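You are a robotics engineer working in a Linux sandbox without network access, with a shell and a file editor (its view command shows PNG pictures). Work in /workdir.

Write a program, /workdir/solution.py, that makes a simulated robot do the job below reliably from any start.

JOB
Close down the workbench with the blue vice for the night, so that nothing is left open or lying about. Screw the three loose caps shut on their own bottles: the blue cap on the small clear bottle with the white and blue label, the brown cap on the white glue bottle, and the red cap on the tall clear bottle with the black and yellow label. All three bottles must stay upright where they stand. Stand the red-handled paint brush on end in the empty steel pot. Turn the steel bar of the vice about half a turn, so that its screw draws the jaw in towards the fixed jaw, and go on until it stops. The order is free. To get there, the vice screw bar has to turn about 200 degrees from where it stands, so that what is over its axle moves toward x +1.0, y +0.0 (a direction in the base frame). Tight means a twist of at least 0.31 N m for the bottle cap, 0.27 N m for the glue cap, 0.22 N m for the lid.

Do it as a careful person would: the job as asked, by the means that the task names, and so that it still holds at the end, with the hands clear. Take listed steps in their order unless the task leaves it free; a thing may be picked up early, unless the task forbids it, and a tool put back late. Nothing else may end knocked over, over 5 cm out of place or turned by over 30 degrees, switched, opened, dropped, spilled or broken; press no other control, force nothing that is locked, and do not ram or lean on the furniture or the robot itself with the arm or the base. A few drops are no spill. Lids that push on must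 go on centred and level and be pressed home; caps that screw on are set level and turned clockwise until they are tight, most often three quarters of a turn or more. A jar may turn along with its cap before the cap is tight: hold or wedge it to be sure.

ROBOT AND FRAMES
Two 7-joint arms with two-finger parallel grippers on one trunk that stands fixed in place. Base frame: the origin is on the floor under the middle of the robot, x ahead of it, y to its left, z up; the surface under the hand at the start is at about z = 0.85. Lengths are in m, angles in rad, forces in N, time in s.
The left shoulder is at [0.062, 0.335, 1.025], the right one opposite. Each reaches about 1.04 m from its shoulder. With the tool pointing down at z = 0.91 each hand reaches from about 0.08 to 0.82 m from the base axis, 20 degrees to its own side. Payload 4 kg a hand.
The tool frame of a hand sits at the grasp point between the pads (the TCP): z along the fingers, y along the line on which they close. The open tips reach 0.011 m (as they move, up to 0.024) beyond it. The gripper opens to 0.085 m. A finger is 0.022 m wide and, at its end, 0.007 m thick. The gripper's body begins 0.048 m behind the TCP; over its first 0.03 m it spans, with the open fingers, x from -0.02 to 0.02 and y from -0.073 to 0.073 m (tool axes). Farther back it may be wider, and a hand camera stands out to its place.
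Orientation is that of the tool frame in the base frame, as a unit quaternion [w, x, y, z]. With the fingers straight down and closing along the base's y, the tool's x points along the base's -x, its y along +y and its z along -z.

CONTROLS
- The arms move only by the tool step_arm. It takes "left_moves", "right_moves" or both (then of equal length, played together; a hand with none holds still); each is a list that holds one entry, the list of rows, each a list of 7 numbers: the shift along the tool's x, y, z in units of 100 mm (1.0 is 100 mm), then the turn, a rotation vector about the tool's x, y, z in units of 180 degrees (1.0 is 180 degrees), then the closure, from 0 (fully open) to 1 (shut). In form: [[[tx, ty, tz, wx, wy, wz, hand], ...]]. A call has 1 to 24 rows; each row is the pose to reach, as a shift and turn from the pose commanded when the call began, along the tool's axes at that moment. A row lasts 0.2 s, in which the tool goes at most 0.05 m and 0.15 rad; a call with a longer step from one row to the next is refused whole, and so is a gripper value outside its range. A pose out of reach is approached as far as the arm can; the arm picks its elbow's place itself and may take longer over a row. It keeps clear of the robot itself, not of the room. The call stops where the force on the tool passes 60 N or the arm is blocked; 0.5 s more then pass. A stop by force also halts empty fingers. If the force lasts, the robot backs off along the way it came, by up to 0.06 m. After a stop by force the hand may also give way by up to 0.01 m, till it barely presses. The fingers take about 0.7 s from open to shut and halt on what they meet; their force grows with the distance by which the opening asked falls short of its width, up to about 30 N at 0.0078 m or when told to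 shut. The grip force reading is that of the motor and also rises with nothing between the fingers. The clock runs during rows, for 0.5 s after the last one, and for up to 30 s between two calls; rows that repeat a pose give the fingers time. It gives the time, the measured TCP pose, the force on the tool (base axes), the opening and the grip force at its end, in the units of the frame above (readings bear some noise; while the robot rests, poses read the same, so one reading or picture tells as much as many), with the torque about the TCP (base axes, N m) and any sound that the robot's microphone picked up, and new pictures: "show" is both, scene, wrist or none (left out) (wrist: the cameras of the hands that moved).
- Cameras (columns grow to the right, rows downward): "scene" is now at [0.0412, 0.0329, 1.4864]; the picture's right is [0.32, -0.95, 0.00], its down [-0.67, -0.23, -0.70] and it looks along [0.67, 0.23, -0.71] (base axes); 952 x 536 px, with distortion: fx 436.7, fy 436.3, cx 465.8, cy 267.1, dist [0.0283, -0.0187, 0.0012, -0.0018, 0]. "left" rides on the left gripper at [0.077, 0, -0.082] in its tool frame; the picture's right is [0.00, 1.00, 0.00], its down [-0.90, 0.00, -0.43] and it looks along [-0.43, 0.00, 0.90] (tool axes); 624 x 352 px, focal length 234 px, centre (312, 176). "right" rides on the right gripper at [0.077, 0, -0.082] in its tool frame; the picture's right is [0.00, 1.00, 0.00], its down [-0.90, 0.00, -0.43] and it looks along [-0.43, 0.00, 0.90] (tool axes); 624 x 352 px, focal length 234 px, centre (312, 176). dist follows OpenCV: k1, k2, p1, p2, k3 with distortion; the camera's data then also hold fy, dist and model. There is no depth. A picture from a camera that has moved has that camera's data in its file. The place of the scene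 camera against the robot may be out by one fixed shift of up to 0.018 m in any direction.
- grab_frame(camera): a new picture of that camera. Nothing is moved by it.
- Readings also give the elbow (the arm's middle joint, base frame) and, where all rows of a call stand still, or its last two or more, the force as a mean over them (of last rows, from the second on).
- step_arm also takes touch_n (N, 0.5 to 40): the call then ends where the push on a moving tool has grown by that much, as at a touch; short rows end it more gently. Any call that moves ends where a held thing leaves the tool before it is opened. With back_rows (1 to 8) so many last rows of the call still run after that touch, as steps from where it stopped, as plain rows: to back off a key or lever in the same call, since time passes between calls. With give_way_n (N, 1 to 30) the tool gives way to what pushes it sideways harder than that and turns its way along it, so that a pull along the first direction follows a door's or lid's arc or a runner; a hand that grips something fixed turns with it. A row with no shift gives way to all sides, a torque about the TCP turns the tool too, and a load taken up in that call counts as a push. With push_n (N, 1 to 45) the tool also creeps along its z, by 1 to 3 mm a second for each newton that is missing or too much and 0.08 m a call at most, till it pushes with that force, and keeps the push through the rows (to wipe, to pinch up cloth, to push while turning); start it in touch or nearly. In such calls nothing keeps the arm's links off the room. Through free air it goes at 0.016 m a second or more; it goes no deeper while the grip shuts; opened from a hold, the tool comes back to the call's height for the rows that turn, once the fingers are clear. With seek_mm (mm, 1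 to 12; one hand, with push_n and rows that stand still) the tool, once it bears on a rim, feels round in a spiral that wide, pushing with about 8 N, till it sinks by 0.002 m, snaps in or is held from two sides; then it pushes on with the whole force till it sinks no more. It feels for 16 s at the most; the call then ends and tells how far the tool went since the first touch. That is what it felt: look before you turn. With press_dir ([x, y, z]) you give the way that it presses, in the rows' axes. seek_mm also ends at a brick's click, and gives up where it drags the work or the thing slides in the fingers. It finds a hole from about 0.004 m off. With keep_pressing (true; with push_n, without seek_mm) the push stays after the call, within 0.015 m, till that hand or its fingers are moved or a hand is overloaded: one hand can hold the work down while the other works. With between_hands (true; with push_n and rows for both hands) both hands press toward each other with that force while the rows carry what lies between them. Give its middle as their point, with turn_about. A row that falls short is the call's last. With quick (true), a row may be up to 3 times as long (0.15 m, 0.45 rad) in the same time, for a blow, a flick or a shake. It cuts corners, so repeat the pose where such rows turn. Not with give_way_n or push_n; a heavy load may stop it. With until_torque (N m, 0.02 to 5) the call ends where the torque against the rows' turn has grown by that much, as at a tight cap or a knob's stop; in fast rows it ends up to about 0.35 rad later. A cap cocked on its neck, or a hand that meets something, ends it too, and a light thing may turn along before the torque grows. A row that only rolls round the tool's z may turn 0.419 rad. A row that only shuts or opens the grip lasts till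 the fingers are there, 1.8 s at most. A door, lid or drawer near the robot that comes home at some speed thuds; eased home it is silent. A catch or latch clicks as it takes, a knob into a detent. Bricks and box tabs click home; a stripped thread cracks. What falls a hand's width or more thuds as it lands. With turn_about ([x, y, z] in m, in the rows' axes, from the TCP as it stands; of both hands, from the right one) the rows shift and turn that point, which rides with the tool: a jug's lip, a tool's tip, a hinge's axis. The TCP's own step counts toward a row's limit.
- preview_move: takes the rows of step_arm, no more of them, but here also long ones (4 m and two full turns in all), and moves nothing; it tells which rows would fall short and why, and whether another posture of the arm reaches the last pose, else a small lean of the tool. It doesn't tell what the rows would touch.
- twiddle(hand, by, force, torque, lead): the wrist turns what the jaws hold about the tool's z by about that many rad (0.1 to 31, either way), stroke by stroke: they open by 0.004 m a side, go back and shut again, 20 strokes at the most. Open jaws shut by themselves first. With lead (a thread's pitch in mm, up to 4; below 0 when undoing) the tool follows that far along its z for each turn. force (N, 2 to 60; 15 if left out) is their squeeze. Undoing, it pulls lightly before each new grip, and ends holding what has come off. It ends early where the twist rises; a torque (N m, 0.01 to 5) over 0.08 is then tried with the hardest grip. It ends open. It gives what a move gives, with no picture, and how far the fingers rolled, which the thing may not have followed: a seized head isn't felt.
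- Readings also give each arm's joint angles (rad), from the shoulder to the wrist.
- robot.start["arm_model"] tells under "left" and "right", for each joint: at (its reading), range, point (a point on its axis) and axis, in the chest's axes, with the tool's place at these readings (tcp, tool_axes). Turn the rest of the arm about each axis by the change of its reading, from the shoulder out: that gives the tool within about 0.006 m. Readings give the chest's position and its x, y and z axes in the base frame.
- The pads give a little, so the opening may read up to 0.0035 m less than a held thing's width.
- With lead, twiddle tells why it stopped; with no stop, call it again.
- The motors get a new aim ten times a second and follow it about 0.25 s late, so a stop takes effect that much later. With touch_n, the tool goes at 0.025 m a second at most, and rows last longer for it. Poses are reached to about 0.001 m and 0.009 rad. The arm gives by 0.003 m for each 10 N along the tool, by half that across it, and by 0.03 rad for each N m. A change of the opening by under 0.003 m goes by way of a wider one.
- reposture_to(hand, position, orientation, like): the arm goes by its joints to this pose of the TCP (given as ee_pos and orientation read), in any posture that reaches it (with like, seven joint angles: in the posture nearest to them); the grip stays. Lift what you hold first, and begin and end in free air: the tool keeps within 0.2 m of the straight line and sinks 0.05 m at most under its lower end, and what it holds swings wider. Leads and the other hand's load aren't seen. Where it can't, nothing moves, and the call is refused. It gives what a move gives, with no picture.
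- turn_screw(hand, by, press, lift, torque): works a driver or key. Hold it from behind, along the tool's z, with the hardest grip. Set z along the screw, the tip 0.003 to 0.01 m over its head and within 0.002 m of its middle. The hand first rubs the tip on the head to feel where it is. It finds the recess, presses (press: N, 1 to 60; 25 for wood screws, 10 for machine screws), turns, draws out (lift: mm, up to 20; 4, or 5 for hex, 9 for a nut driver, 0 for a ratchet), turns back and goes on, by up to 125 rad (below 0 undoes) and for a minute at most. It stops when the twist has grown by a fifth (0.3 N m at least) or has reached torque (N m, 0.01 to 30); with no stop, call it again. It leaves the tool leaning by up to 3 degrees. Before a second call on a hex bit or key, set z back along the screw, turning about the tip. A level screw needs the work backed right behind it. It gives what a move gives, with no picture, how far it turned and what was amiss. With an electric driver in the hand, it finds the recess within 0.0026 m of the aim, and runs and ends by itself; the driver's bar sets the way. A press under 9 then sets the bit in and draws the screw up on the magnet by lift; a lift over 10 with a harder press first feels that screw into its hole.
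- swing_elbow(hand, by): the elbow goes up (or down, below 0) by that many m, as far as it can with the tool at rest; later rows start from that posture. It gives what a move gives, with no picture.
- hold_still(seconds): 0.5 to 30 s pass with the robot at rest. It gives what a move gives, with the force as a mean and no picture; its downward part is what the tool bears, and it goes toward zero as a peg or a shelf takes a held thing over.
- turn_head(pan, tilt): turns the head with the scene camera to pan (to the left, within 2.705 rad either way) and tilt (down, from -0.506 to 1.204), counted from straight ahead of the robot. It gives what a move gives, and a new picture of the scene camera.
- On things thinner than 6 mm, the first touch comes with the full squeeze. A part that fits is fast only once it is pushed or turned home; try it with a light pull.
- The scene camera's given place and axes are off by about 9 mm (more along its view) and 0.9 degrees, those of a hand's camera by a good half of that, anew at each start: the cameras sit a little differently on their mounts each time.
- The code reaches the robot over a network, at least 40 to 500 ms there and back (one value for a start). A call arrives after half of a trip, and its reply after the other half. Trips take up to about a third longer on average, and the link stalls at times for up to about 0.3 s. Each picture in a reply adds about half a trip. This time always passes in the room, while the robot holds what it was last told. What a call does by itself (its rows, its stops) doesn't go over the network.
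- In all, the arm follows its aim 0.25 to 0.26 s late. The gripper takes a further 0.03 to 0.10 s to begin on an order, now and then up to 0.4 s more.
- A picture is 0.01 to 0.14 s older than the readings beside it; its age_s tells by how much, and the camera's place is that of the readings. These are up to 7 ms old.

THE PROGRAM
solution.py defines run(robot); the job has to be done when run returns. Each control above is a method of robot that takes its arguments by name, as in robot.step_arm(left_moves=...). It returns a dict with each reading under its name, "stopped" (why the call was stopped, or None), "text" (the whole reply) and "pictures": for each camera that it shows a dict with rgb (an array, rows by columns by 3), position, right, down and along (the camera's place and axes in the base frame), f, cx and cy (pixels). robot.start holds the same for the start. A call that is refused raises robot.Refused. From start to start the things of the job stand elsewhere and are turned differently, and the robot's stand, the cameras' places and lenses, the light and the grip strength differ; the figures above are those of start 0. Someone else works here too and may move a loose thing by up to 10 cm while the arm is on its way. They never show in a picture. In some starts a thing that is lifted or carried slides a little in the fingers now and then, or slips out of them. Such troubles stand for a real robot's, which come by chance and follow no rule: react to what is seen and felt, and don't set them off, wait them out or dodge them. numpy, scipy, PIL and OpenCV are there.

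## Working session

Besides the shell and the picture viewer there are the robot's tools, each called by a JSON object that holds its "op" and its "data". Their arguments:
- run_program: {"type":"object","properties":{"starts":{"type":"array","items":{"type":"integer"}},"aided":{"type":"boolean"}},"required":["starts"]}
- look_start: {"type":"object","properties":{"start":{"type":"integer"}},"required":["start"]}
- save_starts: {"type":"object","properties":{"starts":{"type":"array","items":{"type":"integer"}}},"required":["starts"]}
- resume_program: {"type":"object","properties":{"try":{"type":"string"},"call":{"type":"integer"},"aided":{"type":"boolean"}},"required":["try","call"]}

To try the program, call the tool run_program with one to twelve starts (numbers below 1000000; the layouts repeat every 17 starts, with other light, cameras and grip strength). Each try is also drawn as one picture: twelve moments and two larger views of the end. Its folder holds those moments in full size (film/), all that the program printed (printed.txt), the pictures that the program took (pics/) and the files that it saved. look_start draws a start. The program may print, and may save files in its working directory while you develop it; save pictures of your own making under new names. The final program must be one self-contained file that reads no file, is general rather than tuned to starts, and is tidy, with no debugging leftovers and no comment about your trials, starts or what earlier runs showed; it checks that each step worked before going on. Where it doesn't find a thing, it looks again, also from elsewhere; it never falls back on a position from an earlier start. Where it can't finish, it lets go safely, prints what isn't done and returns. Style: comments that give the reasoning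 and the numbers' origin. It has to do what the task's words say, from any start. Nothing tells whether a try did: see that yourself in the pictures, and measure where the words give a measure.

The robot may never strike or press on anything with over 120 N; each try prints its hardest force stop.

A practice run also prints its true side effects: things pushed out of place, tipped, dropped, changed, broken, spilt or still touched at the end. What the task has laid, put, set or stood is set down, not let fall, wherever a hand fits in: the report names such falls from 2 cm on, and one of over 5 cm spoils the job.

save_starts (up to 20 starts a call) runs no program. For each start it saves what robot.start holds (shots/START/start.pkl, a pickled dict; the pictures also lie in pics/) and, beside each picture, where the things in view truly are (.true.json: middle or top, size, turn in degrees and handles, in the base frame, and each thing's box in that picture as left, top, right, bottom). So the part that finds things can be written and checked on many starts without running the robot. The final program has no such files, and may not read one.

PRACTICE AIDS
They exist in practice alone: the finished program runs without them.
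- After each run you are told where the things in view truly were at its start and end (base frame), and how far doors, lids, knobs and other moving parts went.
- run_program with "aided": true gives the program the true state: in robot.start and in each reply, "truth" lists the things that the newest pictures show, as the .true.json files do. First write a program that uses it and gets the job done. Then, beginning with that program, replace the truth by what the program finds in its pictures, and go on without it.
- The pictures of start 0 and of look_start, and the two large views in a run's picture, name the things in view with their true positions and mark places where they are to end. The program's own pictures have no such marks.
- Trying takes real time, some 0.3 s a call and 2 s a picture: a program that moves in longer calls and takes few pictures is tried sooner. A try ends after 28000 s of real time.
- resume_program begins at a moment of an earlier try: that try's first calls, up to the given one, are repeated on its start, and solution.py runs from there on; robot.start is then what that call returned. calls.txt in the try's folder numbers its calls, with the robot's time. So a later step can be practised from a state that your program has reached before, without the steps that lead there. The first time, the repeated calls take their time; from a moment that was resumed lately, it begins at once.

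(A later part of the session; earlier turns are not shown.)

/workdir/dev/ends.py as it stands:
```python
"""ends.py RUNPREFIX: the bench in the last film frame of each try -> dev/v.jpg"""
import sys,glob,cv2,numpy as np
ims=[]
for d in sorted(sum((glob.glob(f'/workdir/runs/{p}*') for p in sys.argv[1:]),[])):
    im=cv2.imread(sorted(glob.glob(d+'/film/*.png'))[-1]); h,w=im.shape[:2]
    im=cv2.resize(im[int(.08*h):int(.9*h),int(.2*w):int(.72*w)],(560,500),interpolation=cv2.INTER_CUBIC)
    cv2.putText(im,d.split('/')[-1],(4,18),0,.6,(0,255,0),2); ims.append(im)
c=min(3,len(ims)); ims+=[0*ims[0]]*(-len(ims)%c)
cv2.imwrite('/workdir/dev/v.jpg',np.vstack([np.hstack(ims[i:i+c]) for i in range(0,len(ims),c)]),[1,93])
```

View /workdir/dev/v.jpg

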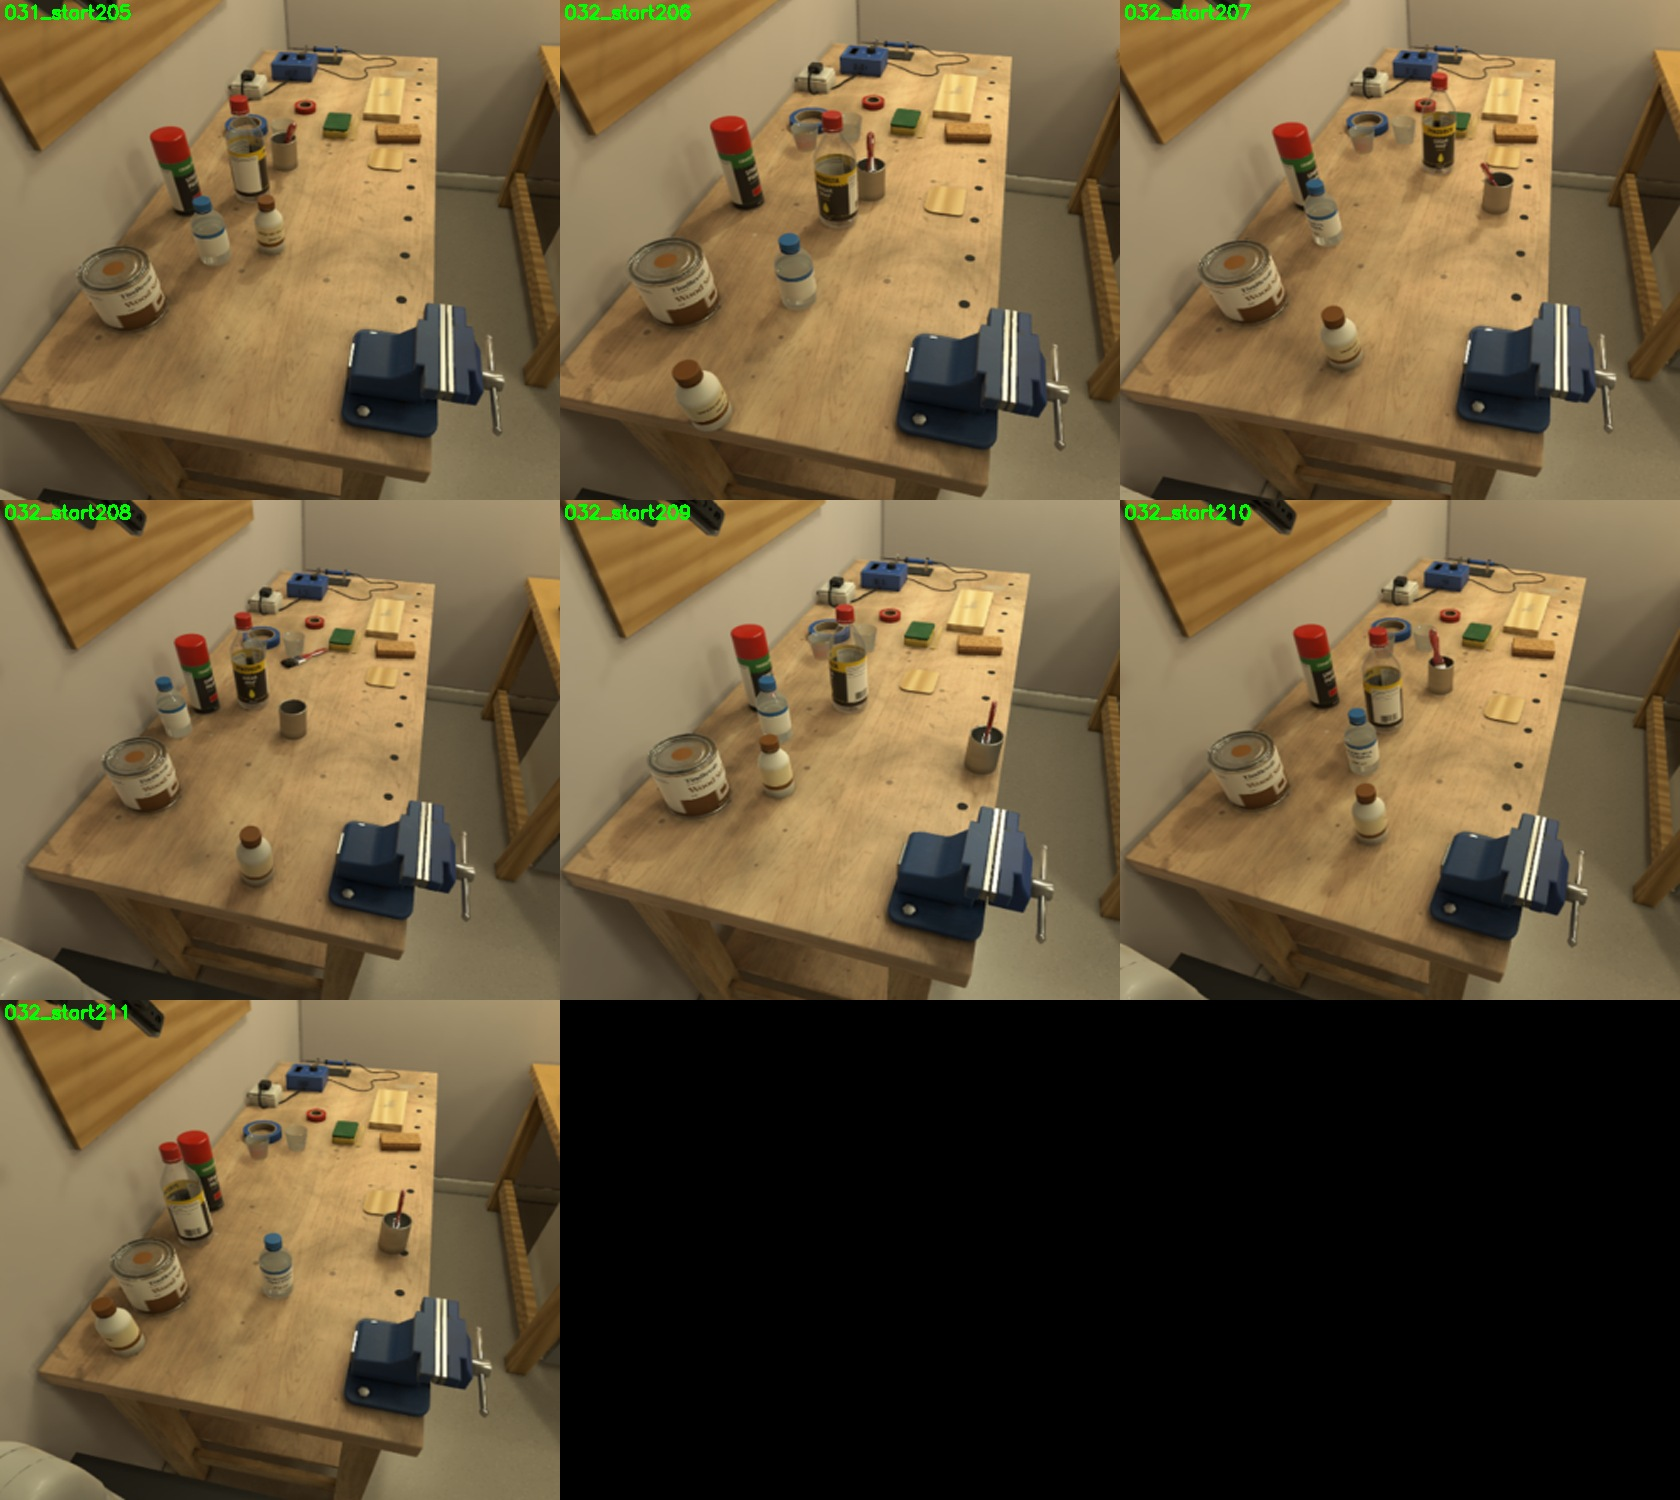

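{"op": "run_program", "data": {"starts": [213,214,215,216,217,218]}}

```text
start 213: the program ran to its end; ended at 577 s after 301 calls; force stops 0; side effects: none; picture: runs/036_start213/film.png
truly, at the start (base frame, m): alcohol bottle middle [0.654, 0.303, 0.924], turned -165.0 degrees; round glue bottle middle [0.447, 0.157, 0.914], turned 173.0 degrees; sugar soap bottle middle [0.712, 0.143, 0.971], turned 14.0 degrees; paint brush middle [0.595, -0.066, 0.856], turned -80.0 degrees; brush pot middle [0.787, -0.094, 0.89], turned -111.0 degrees; foam model stand middle [1.564, -1.513, 0.943], turned -90.0 degrees; vice screw bar middle [0.38, -0.199, 0.896], turned to 200.0 degrees (shut 0.0, open 200.0); vice jaw middle [0.38, -0.124, 0.92], slid to 0.0033 (shut 0.0, open 0.08); glue cap middle [0.384, 0.07, 0.858], turned -90.0 degrees; wood stain tin middle [0.45, 0.375, 0.909], turned -10.0 degrees; bottle cap middle [0.474, 0.07, 0.858], turned -90.0 degrees; lid middle [0.564, 0.07, 0.861], turned -90.0 degrees
truly, at the end (base frame, m): alcohol bottle middle [0.653, 0.303, 0.924], turned -167.0 degrees; round glue bottle middle [0.447, 0.156, 0.914], turned 173.0 degrees; sugar soap bottle middle [0.712, 0.144, 0.971], turned 15.0 degrees; paint brush middle [0.771, -0.086, 0.924], turned -27.0 degrees; brush pot middle [0.787, -0.094, 0.89], turned -111.0 degrees; foam model stand middle [1.564, -1.513, 0.943], turned -90.0 degrees; vice screw bar middle [0.38, -0.195, 0.896], turned to -0.0 degrees (shut 0.0, open 200.0); glue cap middle [0.447, 0.156, 0.974], turned -86.0 degrees
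truly, parts that move: vice screw bar turns from 0 (shut) to 200 (open) degrees: 200 at the start, -0 to 200 on the way, -0 at the end; vice jaw slides from 0 (shut) to 80 (open) mm: 3.3 at the start, -0 to 3.3 on the way, 0 at the end; left side bench drawer slides from 0 (shut) to 385 (open) mm: 0 at the start, 0 to 0 on the way, 0 at the end
Done closing the glue bottle: tight at 0.53 N m after 266 degrees.
Done closing the small bottle: tight at 0.54 N m after 270 degrees.
Done closing the tall bottle: tight at 0.40 N m after 266 degrees.
Done standing the brush in the pot: it stands on end.
Done closing the vice: at its stop after 199 degrees.
All five jobs are done.

start 214: the program ran to its end; ended at 593 s after 311 calls; force stops 0; side effects: none; picture: runs/036_start214/film.png
truly, at the start (base frame, m): alcohol bottle middle [0.63, 0.36, 0.924], turned 88.0 degrees; round glue bottle middle [0.336, 0.489, 0.914], turned 73.0 degrees; sugar soap bottle middle [0.599, 0.516, 0.971], turned -18.0 degrees; paint brush middle [0.801, 0.178, 0.856], turned -38.0 degrees; brush pot middle [0.868, 0.359, 0.89], turned -91.0 degrees; vice screw bar middle [0.38, -0.099, 0.896], turned to 200.0 degrees (shut 0.0, open 200.0); vice jaw middle [0.38, -0.024, 0.92], slid to 0.0033 (shut 0.0, open 0.08); wood stain tin middle [0.45, 0.475, 0.909], turned -10.0 degrees; glue cap middle [0.51, 0.21, 0.858], turned -90.0 degrees; bottle cap middle [0.6, 0.21, 0.858], turned -90.0 degrees
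truly, at the end (base frame, m): alcohol bottle middle [0.629, 0.36, 0.924], turned 88.0 degrees; round glue bottle middle [0.336, 0.489, 0.914], turned 73.0 degrees; sugar soap bottle middle [0.599, 0.515, 0.971], turned -18.0 degrees; paint brush middle [0.857, 0.345, 0.923], turned 51.0 degrees; brush pot middle [0.868, 0.359, 0.89], turned -91.0 degrees; vice screw bar middle [0.38, -0.095, 0.896], turned to -0.0 degrees (shut 0.0, open 200.0); lid middle [0.599, 0.515, 1.086], turned 55.0 degrees
truly, parts that move: vice screw bar turns from 0 (shut) to 200 (open) degrees: 200 at the start, -0 to 200 on the way, -0 at the end; vice jaw slides from 0 (shut) to 80 (open) mm: 3.3 at the start, -0 to 3.3 on the way, -0 at the end; left side bench drawer slides from 0 (shut) to 385 (open) mm: 0 at the start, 0 to 0 on the way, 0 at the end
Done closing the glue bottle: tight at 0.48 N m after 264 degrees.
Done closing the small bottle: tight at 0.52 N m after 268 degrees.
Done closing the tall bottle: tight at 0.41 N m after 268 degrees.
Done standing the brush in the pot: it stands on end.
Done closing the vice: at its stop after 199 degrees.
All five jobs are done.

start 215: the program ran to its end; ended at 500 s after 299 calls; force stops 0; side effects: none; picture: runs/036_start215/film.png
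truly, at the start (base frame, m): alcohol bottle middle [0.6, 0.279, 0.924], turned 4.0 degrees; round glue bottle middle [0.468, 0.173, 0.914], turned 69.0 degrees; sugar soap bottle middle [0.812, 0.335, 0.971], turned 141.0 degrees; paint brush middle [0.589, 0.03, 0.856], turned -13.0 degrees; brush pot middle [0.823, 0.203, 0.89], turned 115.0 degrees; vice screw bar middle [0.43, -0.149, 0.896], turned to 200.0 degrees (shut 0.0, open 200.0); vice jaw middle [0.43, -0.074, 0.92], slid to 0.0033 (shut 0.0, open 0.08); glue cap middle [0.56, 0.164, 0.858], turned -90.0 degrees; bottle cap middle [0.65, 0.164, 0.858], turned -90.0 degrees; wood stain tin middle [0.5, 0.425, 0.909], turned -10.0 degrees
truly, at the end (base frame, m): alcohol bottle middle [0.599, 0.279, 0.924], turned 4.0 degrees; round glue bottle middle [0.468, 0.172, 0.914], turned 69.0 degrees; sugar soap bottle middle [0.814, 0.336, 0.971], turned 141.0 degrees; paint brush middle [0.907, 0.153, 0.924], turned -136.0 degrees; brush pot middle [0.894, 0.141, 0.89], turned 113.0 degrees; foam model stand middle [1.614, -1.463, 0.943], turned -90.0 degrees; vice screw bar middle [0.43, -0.145, 0.896], turned to -0.0 degrees (shut 0.0, open 200.0); glue cap middle [0.468, 0.172, 0.974], turned 119.0 degrees
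truly, parts that move: vice screw bar turns from 0 (shut) to 200 (open) degrees: 200 at the start, -0 to 200 on the way, -0 at the end; vice jaw slides from 0 (shut) to 80 (open) mm: 3.3 at the start, -0 to 3.3 on the way, -0 at the end; left side bench drawer slides from 0 (shut) to 385 (open) mm: 0 at the start, 0 to 0 on the way, 0 at the end
Done closing the glue bottle: tight at 0.48 N m after 270 degrees.
Done closing the small bottle: tight at 0.55 N m after 266 degrees.
Done closing the tall bottle: tight at 0.41 N m after 268 degrees.
Done standing the brush in the pot: it stands on end.
Done closing the vice: at its stop after 201 degrees.
All five jobs are done.

start 216: the program ran to its end; ended at 560 s after 290 calls; force stops 0; side effects: none; picture: runs/036_start216/film.png
truly, at the start (base frame, m): alcohol bottle middle [0.596, 0.384, 0.924], turned -139.0 degrees; round glue bottle middle [0.399, 0.268, 0.914], turned 95.0 degrees; sugar soap bottle middle [0.804, 0.276, 0.971], turned 59.0 degrees; paint brush middle [0.634, -0.009, 0.856], turned -100.0 degrees; brush pot middle [0.739, -0.006, 0.89], turned -61.0 degrees; vice screw bar middle [0.38, -0.149, 0.896], turned to 200.0 degrees (shut 0.0, open 200.0); vice jaw middle [0.38, -0.074, 0.92], slid to 0.0033 (shut 0.0, open 0.08); wood stain tin middle [0.45, 0.425, 0.909], turned -10.0 degrees; glue cap middle [0.403, 0.12, 0.858], turned -90.0 degrees; bottle cap middle [0.493, 0.12, 0.858], turned -90.0 degrees; lid middle [0.583, 0.12, 0.861], turned -90.0 degrees
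truly, at the end (base frame, m): alcohol bottle middle [0.597, 0.384, 0.924], turned -139.0 degrees; round glue bottle middle [0.399, 0.268, 0.914], turned 95.0 degrees; sugar soap bottle middle [0.805, 0.277, 0.971], turned 58.0 degrees; paint brush middle [0.739, -0.008, 0.931], turned -26.0 degrees; brush pot middle [0.739, -0.006, 0.89], turned -61.0 degrees; foam model stand middle [1.564, -1.463, 0.943], turned -90.0 degrees; vice screw bar middle [0.38, -0.145, 0.896], turned to -0.0 degrees (shut 0.0, open 200.0); glue cap middle [0.399, 0.268, 0.974], turned 54.0 degrees
truly, parts that move: vice screw bar turns from 0 (shut) to 200 (open) degrees: 200 at the start, -0 to 200 on the way, -0 at the end; vice jaw slides from 0 (shut) to 80 (open) mm: 3.3 at the start, -0 to 3.3 on the way, -0 at the end; left side bench drawer slides from 0 (shut) to 385 (open) mm: 0 at the start, 0 to 0 on the way, 0 at the end
Done closing the glue bottle: tight at 0.47 N m after 263 degrees.
Done closing the small bottle: tight at 0.51 N m after 263 degrees.
Done closing the tall bottle: tight at 0.41 N m after 271 degrees.
Done standing the brush in the pot: it stands on end.
Done closing the vice: at its stop after 201 degrees.
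All five jobs are done.

start 217: the program ran to its end; ended at 657 s after 362 calls; force stops 0; side effects: none; picture: runs/036_start217/film.png
truly, at the start (base frame, m): alcohol bottle middle [0.607, 0.369, 0.924], turned 32.0 degrees; round glue bottle middle [0.278, 0.265, 0.914], turned -3.0 degrees; sugar soap bottle middle [0.816, 0.322, 0.971], turned 155.0 degrees; paint brush middle [0.501, 0.044, 0.856], turned 92.0 degrees; brush pot middle [0.62, 0.02, 0.89], turned -170.0 degrees; vice screw bar middle [0.38, -0.098, 0.896], turned to 200.0 degrees (shut 0.0, open 200.0); vice jaw middle [0.38, -0.024, 0.92], slid to 0.0033 (shut 0.0, open 0.08); wood stain tin middle [0.45, 0.475, 0.909], turned -10.0 degrees; glue cap middle [0.387, 0.17, 0.858], turned -90.0 degrees; bottle cap middle [0.477, 0.17, 0.858], turned -90.0 degrees; lid middle [0.567, 0.17, 0.861], turned -90.0 degrees
truly, at the end (base frame, m): alcohol bottle middle [0.607, 0.369, 0.924], turned 33.0 degrees; round glue bottle middle [0.278, 0.264, 0.914], turned -4.0 degrees; sugar soap bottle middle [0.818, 0.321, 0.971], turned 155.0 degrees; paint brush middle [0.62, 0.021, 0.931], turned 107.0 degrees; brush pot middle [0.62, 0.02, 0.89], turned -170.0 degrees; vice screw bar middle [0.38, -0.095, 0.896], turned to -0.0 degrees (shut 0.0, open 200.0); glue cap middle [0.278, 0.264, 0.974], turned 25.0 degrees
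truly, parts that move: vice screw bar turns from 0 (shut) to 200 (open) degrees: 200 at the start, -0 to 200 on the way, -0 at the end; vice jaw slides from 0 (shut) to 80 (open) mm: 3.3 at the start, -0 to 3.3 on the way, -0 at the end; left side bench drawer slides from 0 (shut) to 385 (open) mm: 0 at the start, 0 to 0 on the way, 0 at the end
Done closing the glue bottle: tight at 0.51 N m after 267 degrees.
Done closing the small bottle: tight at 0.51 N m after 263 degrees.
Done closing the tall bottle: tight at 0.39 N m after 263 degrees.
While standing the brush in the pot: the brush has slipped out of the fingers.
Done standing the brush in the pot: it stands on end.
Done closing the vice: at its stop after 199 degrees.
All five jobs are done.

start 218: the program ran to its end; ended at 662 s after 336 calls; force stops 0; side effects: none; picture: runs/036_start218/film.png
truly, at the start (base frame, m): alcohol bottle middle [0.699, 0.23, 0.924], turned 68.0 degrees; round glue bottle middle [0.684, 0.335, 0.914], turned 104.0 degrees; sugar soap bottle middle [0.912, 0.214, 0.971], turned 31.0 degrees; paint brush middle [0.67, -0.004, 0.856], turned 123.0 degrees; brush pot middle [0.899, 0.097, 0.89], turned -152.0 degrees; vice screw bar middle [0.38, -0.149, 0.896], turned to 200.0 degrees (shut 0.0, open 200.0); vice jaw middle [0.38, -0.074, 0.92], slid to 0.0033 (shut 0.0, open 0.08); wood stain tin middle [0.45, 0.425, 0.909], turned -10.0 degrees
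truly, at the end (base frame, m): alcohol bottle middle [0.699, 0.23, 0.924], turned 68.0 degrees; round glue bottle middle [0.684, 0.334, 0.914], turned 105.0 degrees; sugar soap bottle middle [0.913, 0.214, 0.971], turned 31.0 degrees; paint brush middle [0.885, 0.086, 0.923], turned 38.0 degrees; brush pot middle [0.899, 0.097, 0.89], turned -152.0 degrees; vice screw bar middle [0.38, -0.145, 0.896], turned to -0.0 degrees (shut 0.0, open 200.0)
truly, parts that move: vice screw bar turns from 0 (shut) to 200 (open) degrees: 200 at the start, -0 to 200 on the way, -0 at the end; vice jaw slides from 0 (shut) to 80 (open) mm: 3.3 at the start, -0 to 3.3 on the way, -0 at the end; left side bench drawer slides from 0 (shut) to 385 (open) mm: 0 at the start, 0 to 0 on the way, 0 at the end
Done closing the glue bottle: tight at 0.47 N m after 264 degrees.
Done closing the small bottle: tight at 0.54 N m after 264 degrees.
Done closing the tall bottle: tight at 0.44 N m after 267 degrees.
Done standing the brush in the pot: it stands on end.
Done closing the vice: at its stop after 201 degrees.
All five jobs are done.
```

View /workdir/runs/036_start215/film.png

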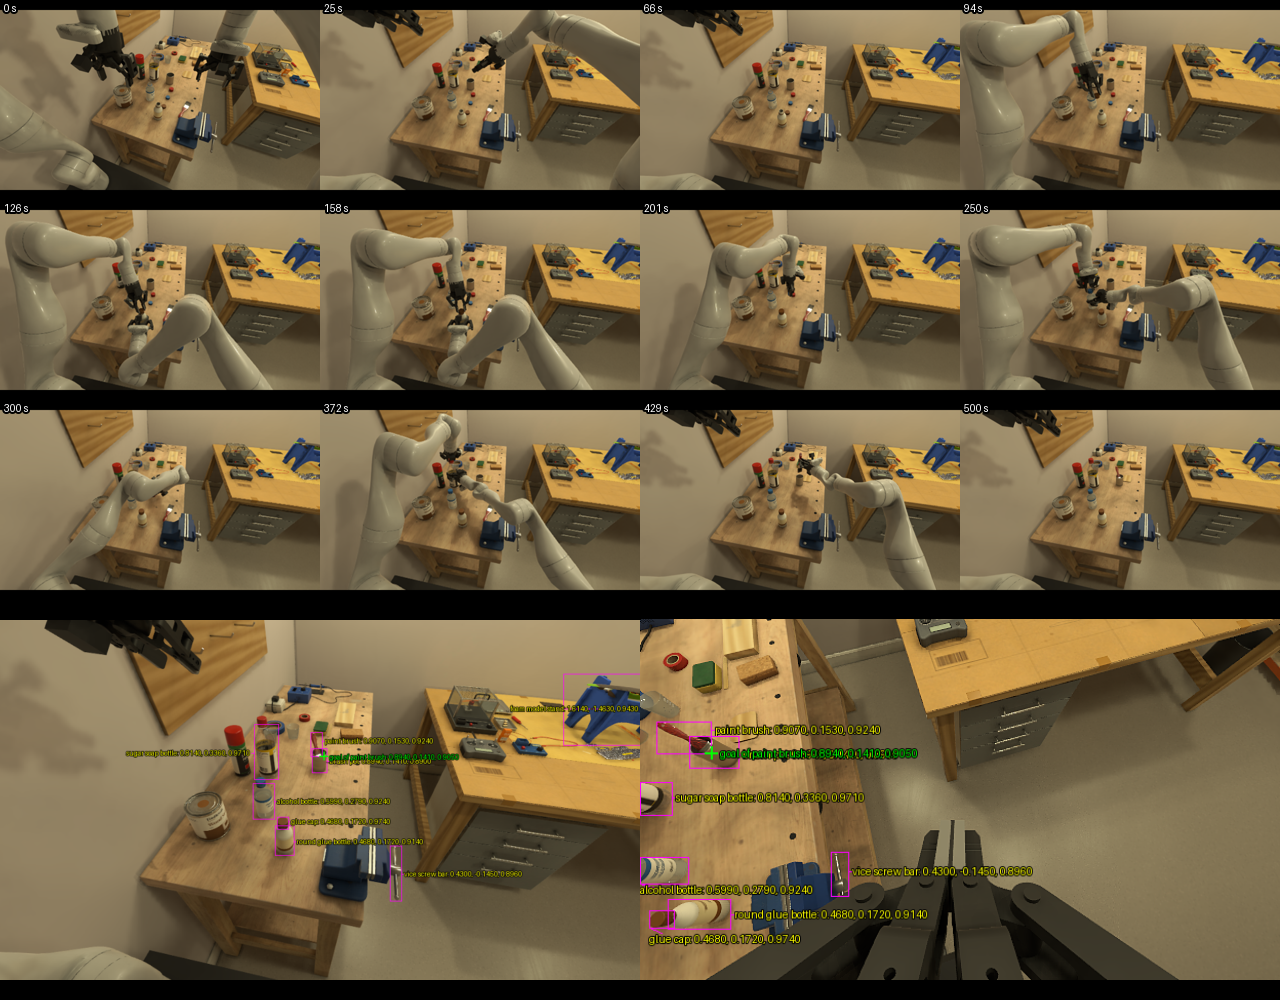

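```bash
cd /workdir/dev; python3 ends.py 036
```

```text
(no output)
```

View /workdir/dev/v.jpg

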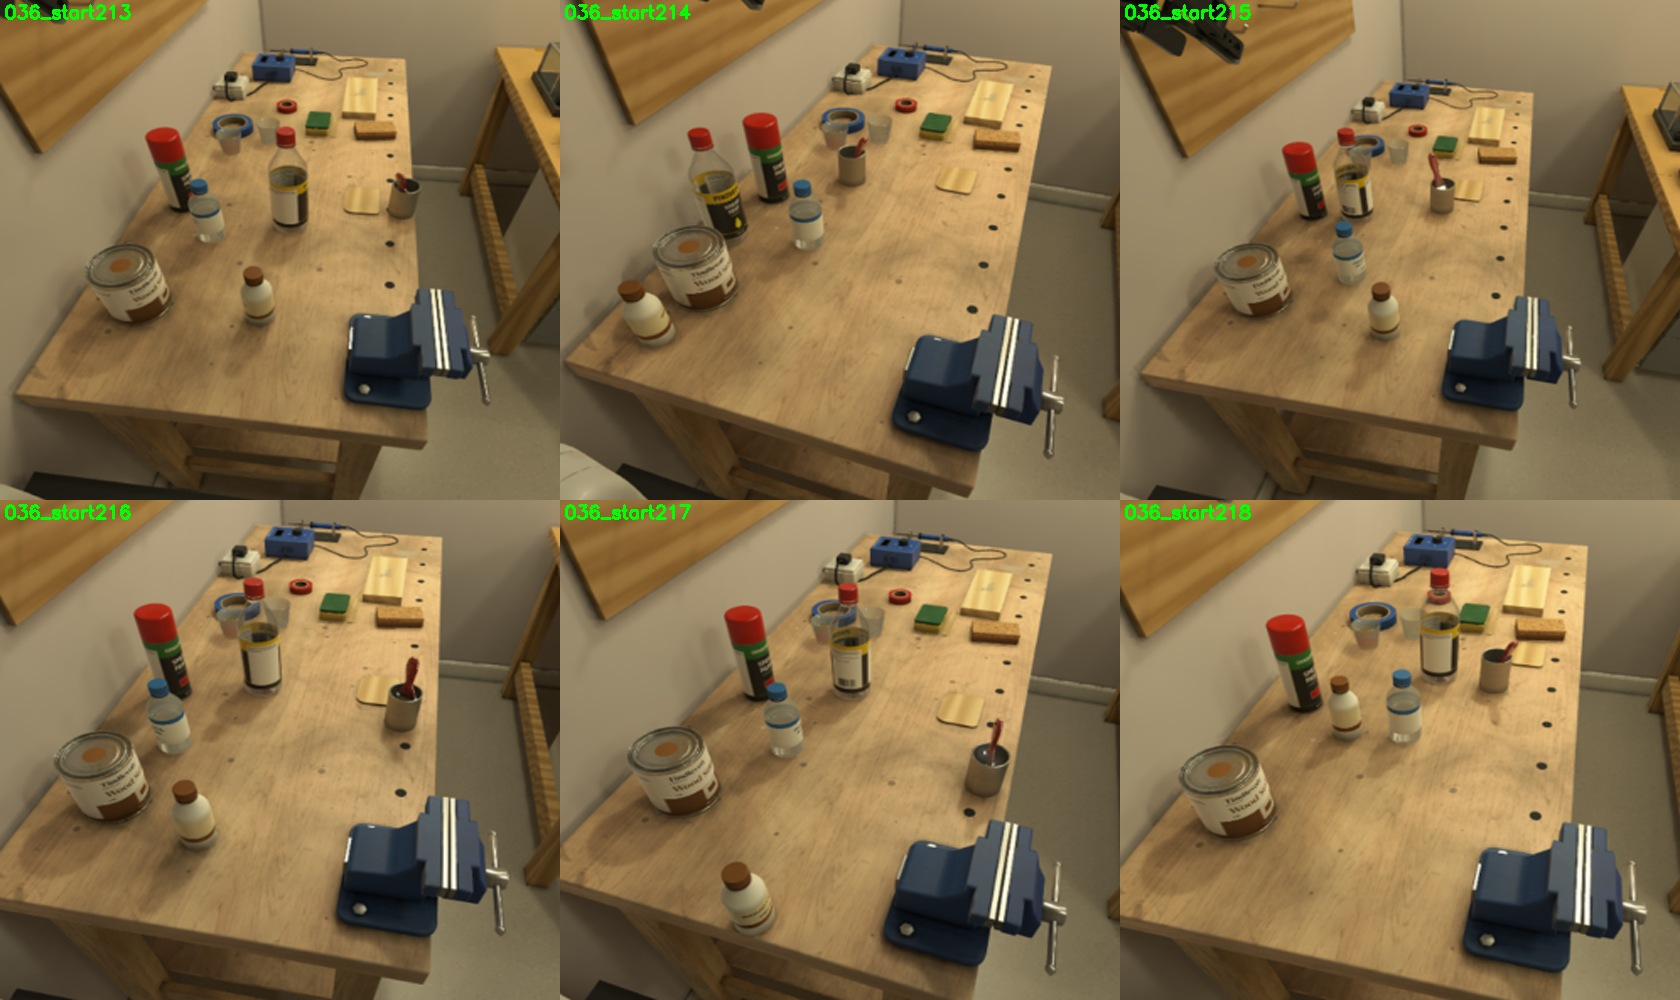

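{"op": "run_program", "data": {"starts": [219,220,221,222,223]}}

```text
start 219: the program ran to its end; ended at 527 s after 324 calls; force stops 0; side effects: none; picture: runs/037_start219/film.png
truly, at the start (base frame, m): alcohol bottle middle [0.612, 0.343, 0.924], turned -137.0 degrees; round glue bottle middle [0.313, 0.18, 0.914], turned -42.0 degrees; sugar soap bottle middle [0.646, 0.472, 0.971], turned 5.0 degrees; paint brush middle [0.523, 0.016, 0.856], turned 123.0 degrees; brush pot middle [0.916, 0.2, 0.89], turned -145.0 degrees; vice screw bar middle [0.38, -0.149, 0.896], turned to 200.0 degrees (shut 0.0, open 200.0); vice jaw middle [0.38, -0.074, 0.92], slid to 0.0033 (shut 0.0, open 0.08); wood stain tin middle [0.45, 0.425, 0.909], turned -10.0 degrees; glue cap middle [0.464, 0.12, 0.858], turned -90.0 degrees; bottle cap middle [0.554, 0.12, 0.858], turned -90.0 degrees; lid middle [0.644, 0.12, 0.861], turned -90.0 degrees
truly, at the end (base frame, m): alcohol bottle middle [0.612, 0.343, 0.924], turned -137.0 degrees; round glue bottle middle [0.312, 0.18, 0.914], turned -42.0 degrees; sugar soap bottle middle [0.648, 0.47, 0.971], turned 3.0 degrees; paint brush middle [0.931, 0.209, 0.924], turned -149.0 degrees; brush pot middle [0.916, 0.2, 0.89], turned -145.0 degrees; foam model stand middle [1.564, -1.463, 0.943], turned -90.0 degrees; vice screw bar middle [0.38, -0.145, 0.896], turned to -0.0 degrees (shut 0.0, open 200.0); glue cap middle [0.312, 0.18, 0.974], turned 113.0 degrees; lid middle [0.648, 0.47, 1.085], turned 12.0 degrees
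truly, parts that move: vice screw bar turns from 0 (shut) to 200 (open) degrees: 200 at the start, -0 to 200 on the way, -0 at the end; vice jaw slides from 0 (shut) to 80 (open) mm: 3.3 at the start, -0 to 3.3 on the way, -0 at the end; left side bench drawer slides from 0 (shut) to 385 (open) mm: 0 at the start, 0 to 0 on the way, 0 at the end
Done closing the glue bottle: tight at 0.46 N m after 265 degrees.
Done closing the small bottle: tight at 0.53 N m after 267 degrees.
Done closing the tall bottle: tight at 0.47 N m after 272 degrees.
Done standing the brush in the pot: it stands on end.
Done closing the vice: at its stop after 199 degrees.
All five jobs are done.

start 220: the program ran to its end; ended at 630 s after 349 calls; force stops 0; side effects: none; picture: runs/037_start220/film.png
truly, at the start (base frame, m): alcohol bottle middle [0.662, 0.201, 0.924], turned -177.0 degrees; round glue bottle middle [0.501, 0.097, 0.914], turned 174.0 degrees; sugar soap bottle middle [0.862, 0.092, 0.971], turned -77.0 degrees; paint brush middle [0.81, -0.065, 0.856], turned 100.0 degrees; brush pot middle [0.719, 0.004, 0.89], turned -176.0 degrees; foam model stand middle [1.564, -1.513, 0.943], turned -90.0 degrees; vice screw bar middle [0.38, -0.199, 0.896], turned to 200.0 degrees (shut 0.0, open 200.0); vice jaw middle [0.38, -0.124, 0.92], slid to 0.0033 (shut 0.0, open 0.08); wood stain tin middle [0.45, 0.375, 0.909], turned -10.0 degrees; glue cap middle [0.604, 0.07, 0.858], turned -90.0 degrees
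truly, at the end (base frame, m): alcohol bottle middle [0.661, 0.202, 0.924], turned -178.0 degrees; round glue bottle middle [0.501, 0.097, 0.914], turned 174.0 degrees; sugar soap bottle middle [0.862, 0.093, 0.971], turned -76.0 degrees; paint brush middle [0.72, 0.008, 0.931], turned -34.0 degrees; brush pot middle [0.719, 0.004, 0.89], turned -176.0 degrees; foam model stand middle [1.564, -1.513, 0.943], turned -90.0 degrees; vice screw bar middle [0.38, -0.195, 0.896], turned to -0.0 degrees (shut 0.0, open 200.0)
truly, parts that move: vice screw bar turns from 0 (shut) to 200 (open) degrees: 200 at the start, -0 to 200 on the way, -0 at the end; vice jaw slides from 0 (shut) to 80 (open) mm: 3.3 at the start, -0 to 3.3 on the way, -0 at the end; left side bench drawer slides from 0 (shut) to 385 (open) mm: 0 at the start, 0 to 0 on the way, 0 at the end
Done closing the glue bottle: tight at 0.45 N m after 263 degrees.
Done closing the small bottle: tight at 0.50 N m after 264 degrees.
Done closing the tall bottle: tight at 0.42 N m after 267 degrees.
While standing the brush in the pot: the fingers did not shut properly on the brush.
Done standing the brush in the pot: it stands on end.
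Done closing the vice: at its stop after 199 degrees.
All five jobs are done.

start 221: the program ran to its end; ended at 1090 s after 607 calls; force stops 0; side effects: none; picture: runs/037_start221/film.png
truly, at the start (base frame, m): alcohol bottle middle [0.608, 0.326, 0.924], turned -96.0 degrees; round glue bottle middle [0.333, 0.087, 0.914], turned 128.0 degrees; sugar soap bottle middle [0.878, 0.257, 0.971], turned -116.0 degrees; paint brush middle [0.568, -0.082, 0.856], turned -150.0 degrees; brush pot middle [0.887, -0.064, 0.89], turned 179.0 degrees; foam model stand middle [1.565, -1.512, 0.943], turned -90.0 degrees; vice screw bar middle [0.38, -0.198, 0.896], turned to 200.0 degrees (shut 0.0, open 200.0); vice jaw middle [0.38, -0.124, 0.92], slid to 0.0033 (shut 0.0, open 0.08); wood stain tin middle [0.45, 0.375, 0.909], turned -10.0 degrees; glue cap middle [0.544, 0.07, 0.858], turned -90.0 degrees
truly, at the end (base frame, m): alcohol bottle middle [0.608, 0.326, 0.924], turned -96.0 degrees; round glue bottle middle [0.334, 0.087, 0.914], turned 129.0 degrees; sugar soap bottle middle [0.878, 0.256, 0.971], turned -118.0 degrees; paint brush middle [0.895, -0.049, 0.923], turned -117.0 degrees; brush pot middle [0.887, -0.064, 0.89], turned 179.0 degrees; foam model stand middle [1.565, -1.512, 0.943], turned -90.0 degrees; vice screw bar middle [0.38, -0.195, 0.896], turned to -0.0 degrees (shut 0.0, open 200.0)
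truly, parts that move: vice screw bar turns from 0 (shut) to 200 (open) degrees: 200 at the start, -0 to 200 on the way, -0 at the end; vice jaw slides from 0 (shut) to 80 (open) mm: 3.3 at the start, -0 to 3.3 on the way, -0 at the end; left side bench drawer slides from 0 (shut) to 385 (open) mm: 0 at the start, 0 to 0 on the way, 0 at the end
While closing the glue bottle: no free way for the right arm.
While closing the glue bottle: the left arm was stopped on its way: stopped (left hand): the held thing left the tool; the commanded pose is now the measured one.
While closing the glue bottle: the brown cap is not quite as it was seen before.
While closing the glue bottle: no free way for the right arm.
While closing the glue bottle: the brown cap is not properly in the fingers.
While closing the glue bottle: no free way for the right arm.
Done closing the glue bottle: tight at 0.45 N m after 263 degrees.
While closing the small bottle: the left arm was stopped on its way: stopped (left hand): the held thing left the tool; the commanded pose is now the measured one.
Done closing the small bottle: tight at 0.50 N m after 260 degrees.
While closing the tall bottle: the red cap did not go over the neck.
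Done closing the tall bottle: tight at 0.44 N m after 268 degrees.
Done standing the brush in the pot: it stands on end.
Done closing the vice: at its stop after 199 degrees.
All five jobs are done.

start 222: the program ran to its end; ended at 529 s after 325 calls; force stops 0; side effects: none; picture: runs/037_start222/film.png
truly, at the start (base frame, m): alcohol bottle middle [0.605, 0.334, 0.924], turned 117.0 degrees; round glue bottle middle [0.651, 0.236, 0.914], turned -54.0 degrees; sugar soap bottle middle [0.824, 0.322, 0.971], turned 31.0 degrees; paint brush middle [0.634, 0.029, 0.856], turned -152.0 degrees; brush pot middle [0.962, 0.282, 0.89], turned 165.0 degrees; foam model stand middle [1.564, -1.463, 0.943], turned -90.0 degrees; vice screw bar middle [0.38, -0.149, 0.896], turned to 200.0 degrees (shut 0.0, open 200.0); vice jaw middle [0.38, -0.074, 0.92], slid to 0.0033 (shut 0.0, open 0.08); wood stain tin middle [0.45, 0.425, 0.909], turned -10.0 degrees; glue cap middle [0.593, 0.12, 0.858], turned -90.0 degrees
truly, at the end (base frame, m): alcohol bottle middle [0.605, 0.333, 0.924], turned 117.0 degrees; round glue bottle middle [0.652, 0.234, 0.914], turned -60.0 degrees; sugar soap bottle middle [0.826, 0.324, 0.971], turned 31.0 degrees; paint brush middle [0.948, 0.271, 0.924], turned 36.0 degrees; brush pot middle [0.962, 0.282, 0.89], turned 165.0 degrees; foam model stand middle [1.564, -1.463, 0.943], turned -90.0 degrees; vice screw bar middle [0.38, -0.145, 0.896], turned to -0.0 degrees (shut 0.0, open 200.0)
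truly, parts that move: vice screw bar turns from 0 (shut) to 200 (open) degrees: 200 at the start, -0 to 200 on the way, -0 at the end; vice jaw slides from 0 (shut) to 80 (open) mm: 3.3 at the start, -0 to 3.3 on the way, -0 at the end; left side bench drawer slides from 0 (shut) to 385 (open) mm: 0 at the start, 0 to 0 on the way, 0 at the end
Done closing the glue bottle: tight at 0.52 N m after 271 degrees.
Done closing the small bottle: tight at 0.49 N m after 263 degrees.
Done closing the tall bottle: tight at 0.41 N m after 266 degrees.
Done standing the brush in the pot: it stands on end.
Done closing the vice: at its stop after 199 degrees.
All five jobs are done.

start 223: the program ran to its end; ended at 587 s after 303 calls; force stops 0; side effects: none; picture: runs/037_start223/film.png
truly, at the start (base frame, m): alcohol bottle middle [0.503, 0.249, 0.924], turned 59.0 degrees; round glue bottle middle [0.269, 0.291, 0.914], turned 0.0 degrees; sugar soap bottle middle [0.737, 0.246, 0.971], turned -110.0 degrees; paint brush middle [0.571, 0.011, 0.856], turned -153.0 degrees; brush pot middle [0.838, 0.204, 0.89], turned 82.0 degrees; vice screw bar middle [0.38, -0.149, 0.896], turned to 200.0 degrees (shut 0.0, open 200.0); vice jaw middle [0.38, -0.074, 0.92], slid to 0.0033 (shut 0.0, open 0.08); wood stain tin middle [0.45, 0.425, 0.909], turned -10.0 degrees; glue cap middle [0.413, 0.12, 0.858], turned -90.0 degrees; bottle cap middle [0.503, 0.12, 0.858], turned -90.0 degrees; lid middle [0.593, 0.12, 0.861], turned -90.0 degrees
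truly, at the end (base frame, m): alcohol bottle middle [0.503, 0.249, 0.924], turned 59.0 degrees; round glue bottle middle [0.27, 0.291, 0.914], turned -1.0 degrees; sugar soap bottle middle [0.737, 0.246, 0.971], turned -110.0 degrees; paint brush middle [0.83, 0.188, 0.924], turned 62.0 degrees; brush pot middle [0.838, 0.204, 0.89], turned 82.0 degrees; foam model stand middle [1.564, -1.463, 0.943], turned -90.0 degrees; vice screw bar middle [0.38, -0.145, 0.896], turned to -0.0 degrees (shut 0.0, open 200.0); bottle cap middle [0.503, 0.249, 0.994], turned 62.0 degrees; glue cap middle [0.27, 0.291, 0.974], turned 23.0 degrees
truly, parts that move: vice screw bar turns from 0 (shut) to 200 (open) degrees: 200 at the start, -0 to 200 on the way, -0 at the end; vice jaw slides from 0 (shut) to 80 (open) mm: 3.3 at the start, -0 to 3.3 on the way, -0 at the end; left side bench drawer slides from 0 (shut) to 385 (open) mm: 0 at the start, 0 to 0 on the way, 0 at the end
Done closing the glue bottle: tight at 0.46 N m after 263 degrees.
Done closing the small bottle: tight at 0.51 N m after 264 degrees.
Done closing the tall bottle: tight at 0.42 N m after 267 degrees.
Done standing the brush in the pot: it stands on end.
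Done closing the vice: at its stop after 199 degrees.
All five jobs are done.
```

```bash
cd /workdir/dev; cmp ../solution.py final_v3.py && echo same; python3 ends.py 037; ls ../runs/037_start221; ls ../runs/037_start221/pics | wc -l; head -150 ../runs/037_start221/calls.txt | cut -c1-150
```

```text
same
calls.txt
film
film.png
pics
printed.txt
solution.py
296
1 1.8 s turn_head
2 10.3 s reposture_to
3 20.0 s reposture_to
4 20.2 s grab_frame
5 23.1 s reposture_to
6 23.3 s grab_frame
7 27.0 s reposture_to
8 27.2 s grab_frame
9 30.9 s reposture_to
10 33.6 s reposture_to
11 33.8 s grab_frame
12 37.0 s reposture_to
13 37.1 s grab_frame
14 41.2 s reposture_to
15 41.3 s grab_frame
16 45.4 s reposture_to
17 45.6 s grab_frame
18 45.8 s grab_frame
19 46.1 s grab_frame
20 70.4 s grab_frame
21 70.6 s grab_frame
22 70.9 s grab_frame
23 80.3 s step_arm
24 84.3 s reposture_to
25 84.5 s grab_frame
26 87.5 s step_arm
27 88.4 s step_arm
28 88.6 s grab_frame
29 90.6 s step_arm
30 91.5 s step_arm
31 92.3 s step_arm
32 93.6 s step_arm
33 94.9 s step_arm
34 97.0 s reposture_to
35 97.2 s grab_frame
36 98.2 s step_arm
37 104.0 s reposture_to
38 105.5 s step_arm
39 108.8 s reposture_to
40 108.9 s grab_frame
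41 109.2 s grab_frame
42 109.4 s grab_frame
43 109.9 s grab_frame
44 110.2 s grab_frame
45 110.4 s grab_frame
46 110.8 s grab_frame
47 111.0 s grab_frame
48 111.3 s grab_frame
49 115.3 s reposture_to
50 115.5 s grab_frame
51 118.6 s reposture_to
52 118.7 s grab_frame
53 122.5 s reposture_to
54 122.6 s grab_frame
55 126.3 s reposture_to
56 129.1 s reposture_to
57 129.2 s grab_frame
58 132.4 s reposture_to
59 132.6 s grab_frame
60 136.6 s reposture_to
61 136.8 s grab_frame
62 140.8 s reposture_to
63 141.0 s grab_frame
64 141.3 s grab_frame
65 141.5 s grab_frame
66 151.7 s step_arm
67 155.0 s reposture_to
68 155.1 s grab_frame
69 158.5 s reposture_to
70 158.6 s grab_frame
71 158.9 s grab_frame
72 159.1 s grab_frame
73 160.8 s step_arm
74 169.2 s reposture_to
75 169.3 s grab_frame
76 172.2 s step_arm
77 173.0 s step_arm
78 173.2 s grab_frame
79 175.1 s step_arm
80 175.9 s step_arm
81 177.0 s step_arm
82 178.4 s step_arm
83 189.4 s reposture_to
84 193.2 s step_arm
85 194.1 s step_arm
86 195.0 s step_arm
87 195.8 s step_arm
88 196.7 s step_arm
89 198.4 s step_arm
90 199.7 s step_arm
91 200.9 s step_arm
92 205.1 s reposture_to
93 206.8 s step_arm
94 210.8 s reposture_to
95 211.0 s grab_frame
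96 213.9 s step_arm
97 214.1 s grab_frame
98 216.0 s step_arm
99 216.9 s step_arm
100 217.8 s step_arm
101 218.6 s step_arm
102 219.5 s step_arm
103 220.8 s step_arm
104 222.1 s step_arm
105 225.2 s reposture_to
106 228.0 s reposture_to
107 231.3 s reposture_to
108 235.0 s step_arm
109 235.9 s step_arm
110 236.7 s step_arm
111 237.6 s step_arm
112 238.5 s step_arm
113 240.2 s step_arm
114 241.5 s step_arm
115 242.6 s step_arm
116 244.6 s reposture_to
117 250.4 s reposture_to
118 260.2 s step_arm
119 263.4 s reposture_to
120 263.5 s grab_frame
121 266.5 s step_arm
122 267.4 s step_arm
123 267.6 s grab_frame
124 269.5 s step_arm
125 270.4 s step_arm
126 271.3 s step_arm
127 272.1 s step_arm
128 273.0 s step_arm
129 274.1 s step_arm
130 275.4 s step_arm
131 278.8 s reposture_to
132 278.9 s grab_frame
133 280.3 s step_arm
134 287.6 s reposture_to
135 291.5 s step_arm
136 292.4 s step_arm
137 293.2 s step_arm
138 294.1 s step_arm
139 295.8 s step_arm
140 296.9 s step_arm
141 298.3 s step_arm
142 304.4 s reposture_to
143 304.5 s grab_frame
144 304.8 s grab_frame
145 305.0 s grab_frame
146 319.7 s step_arm
147 323.5 s reposture_to
148 323.7 s grab_frame
149 326.7 s step_arm
150 327.6 s step_arm
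```

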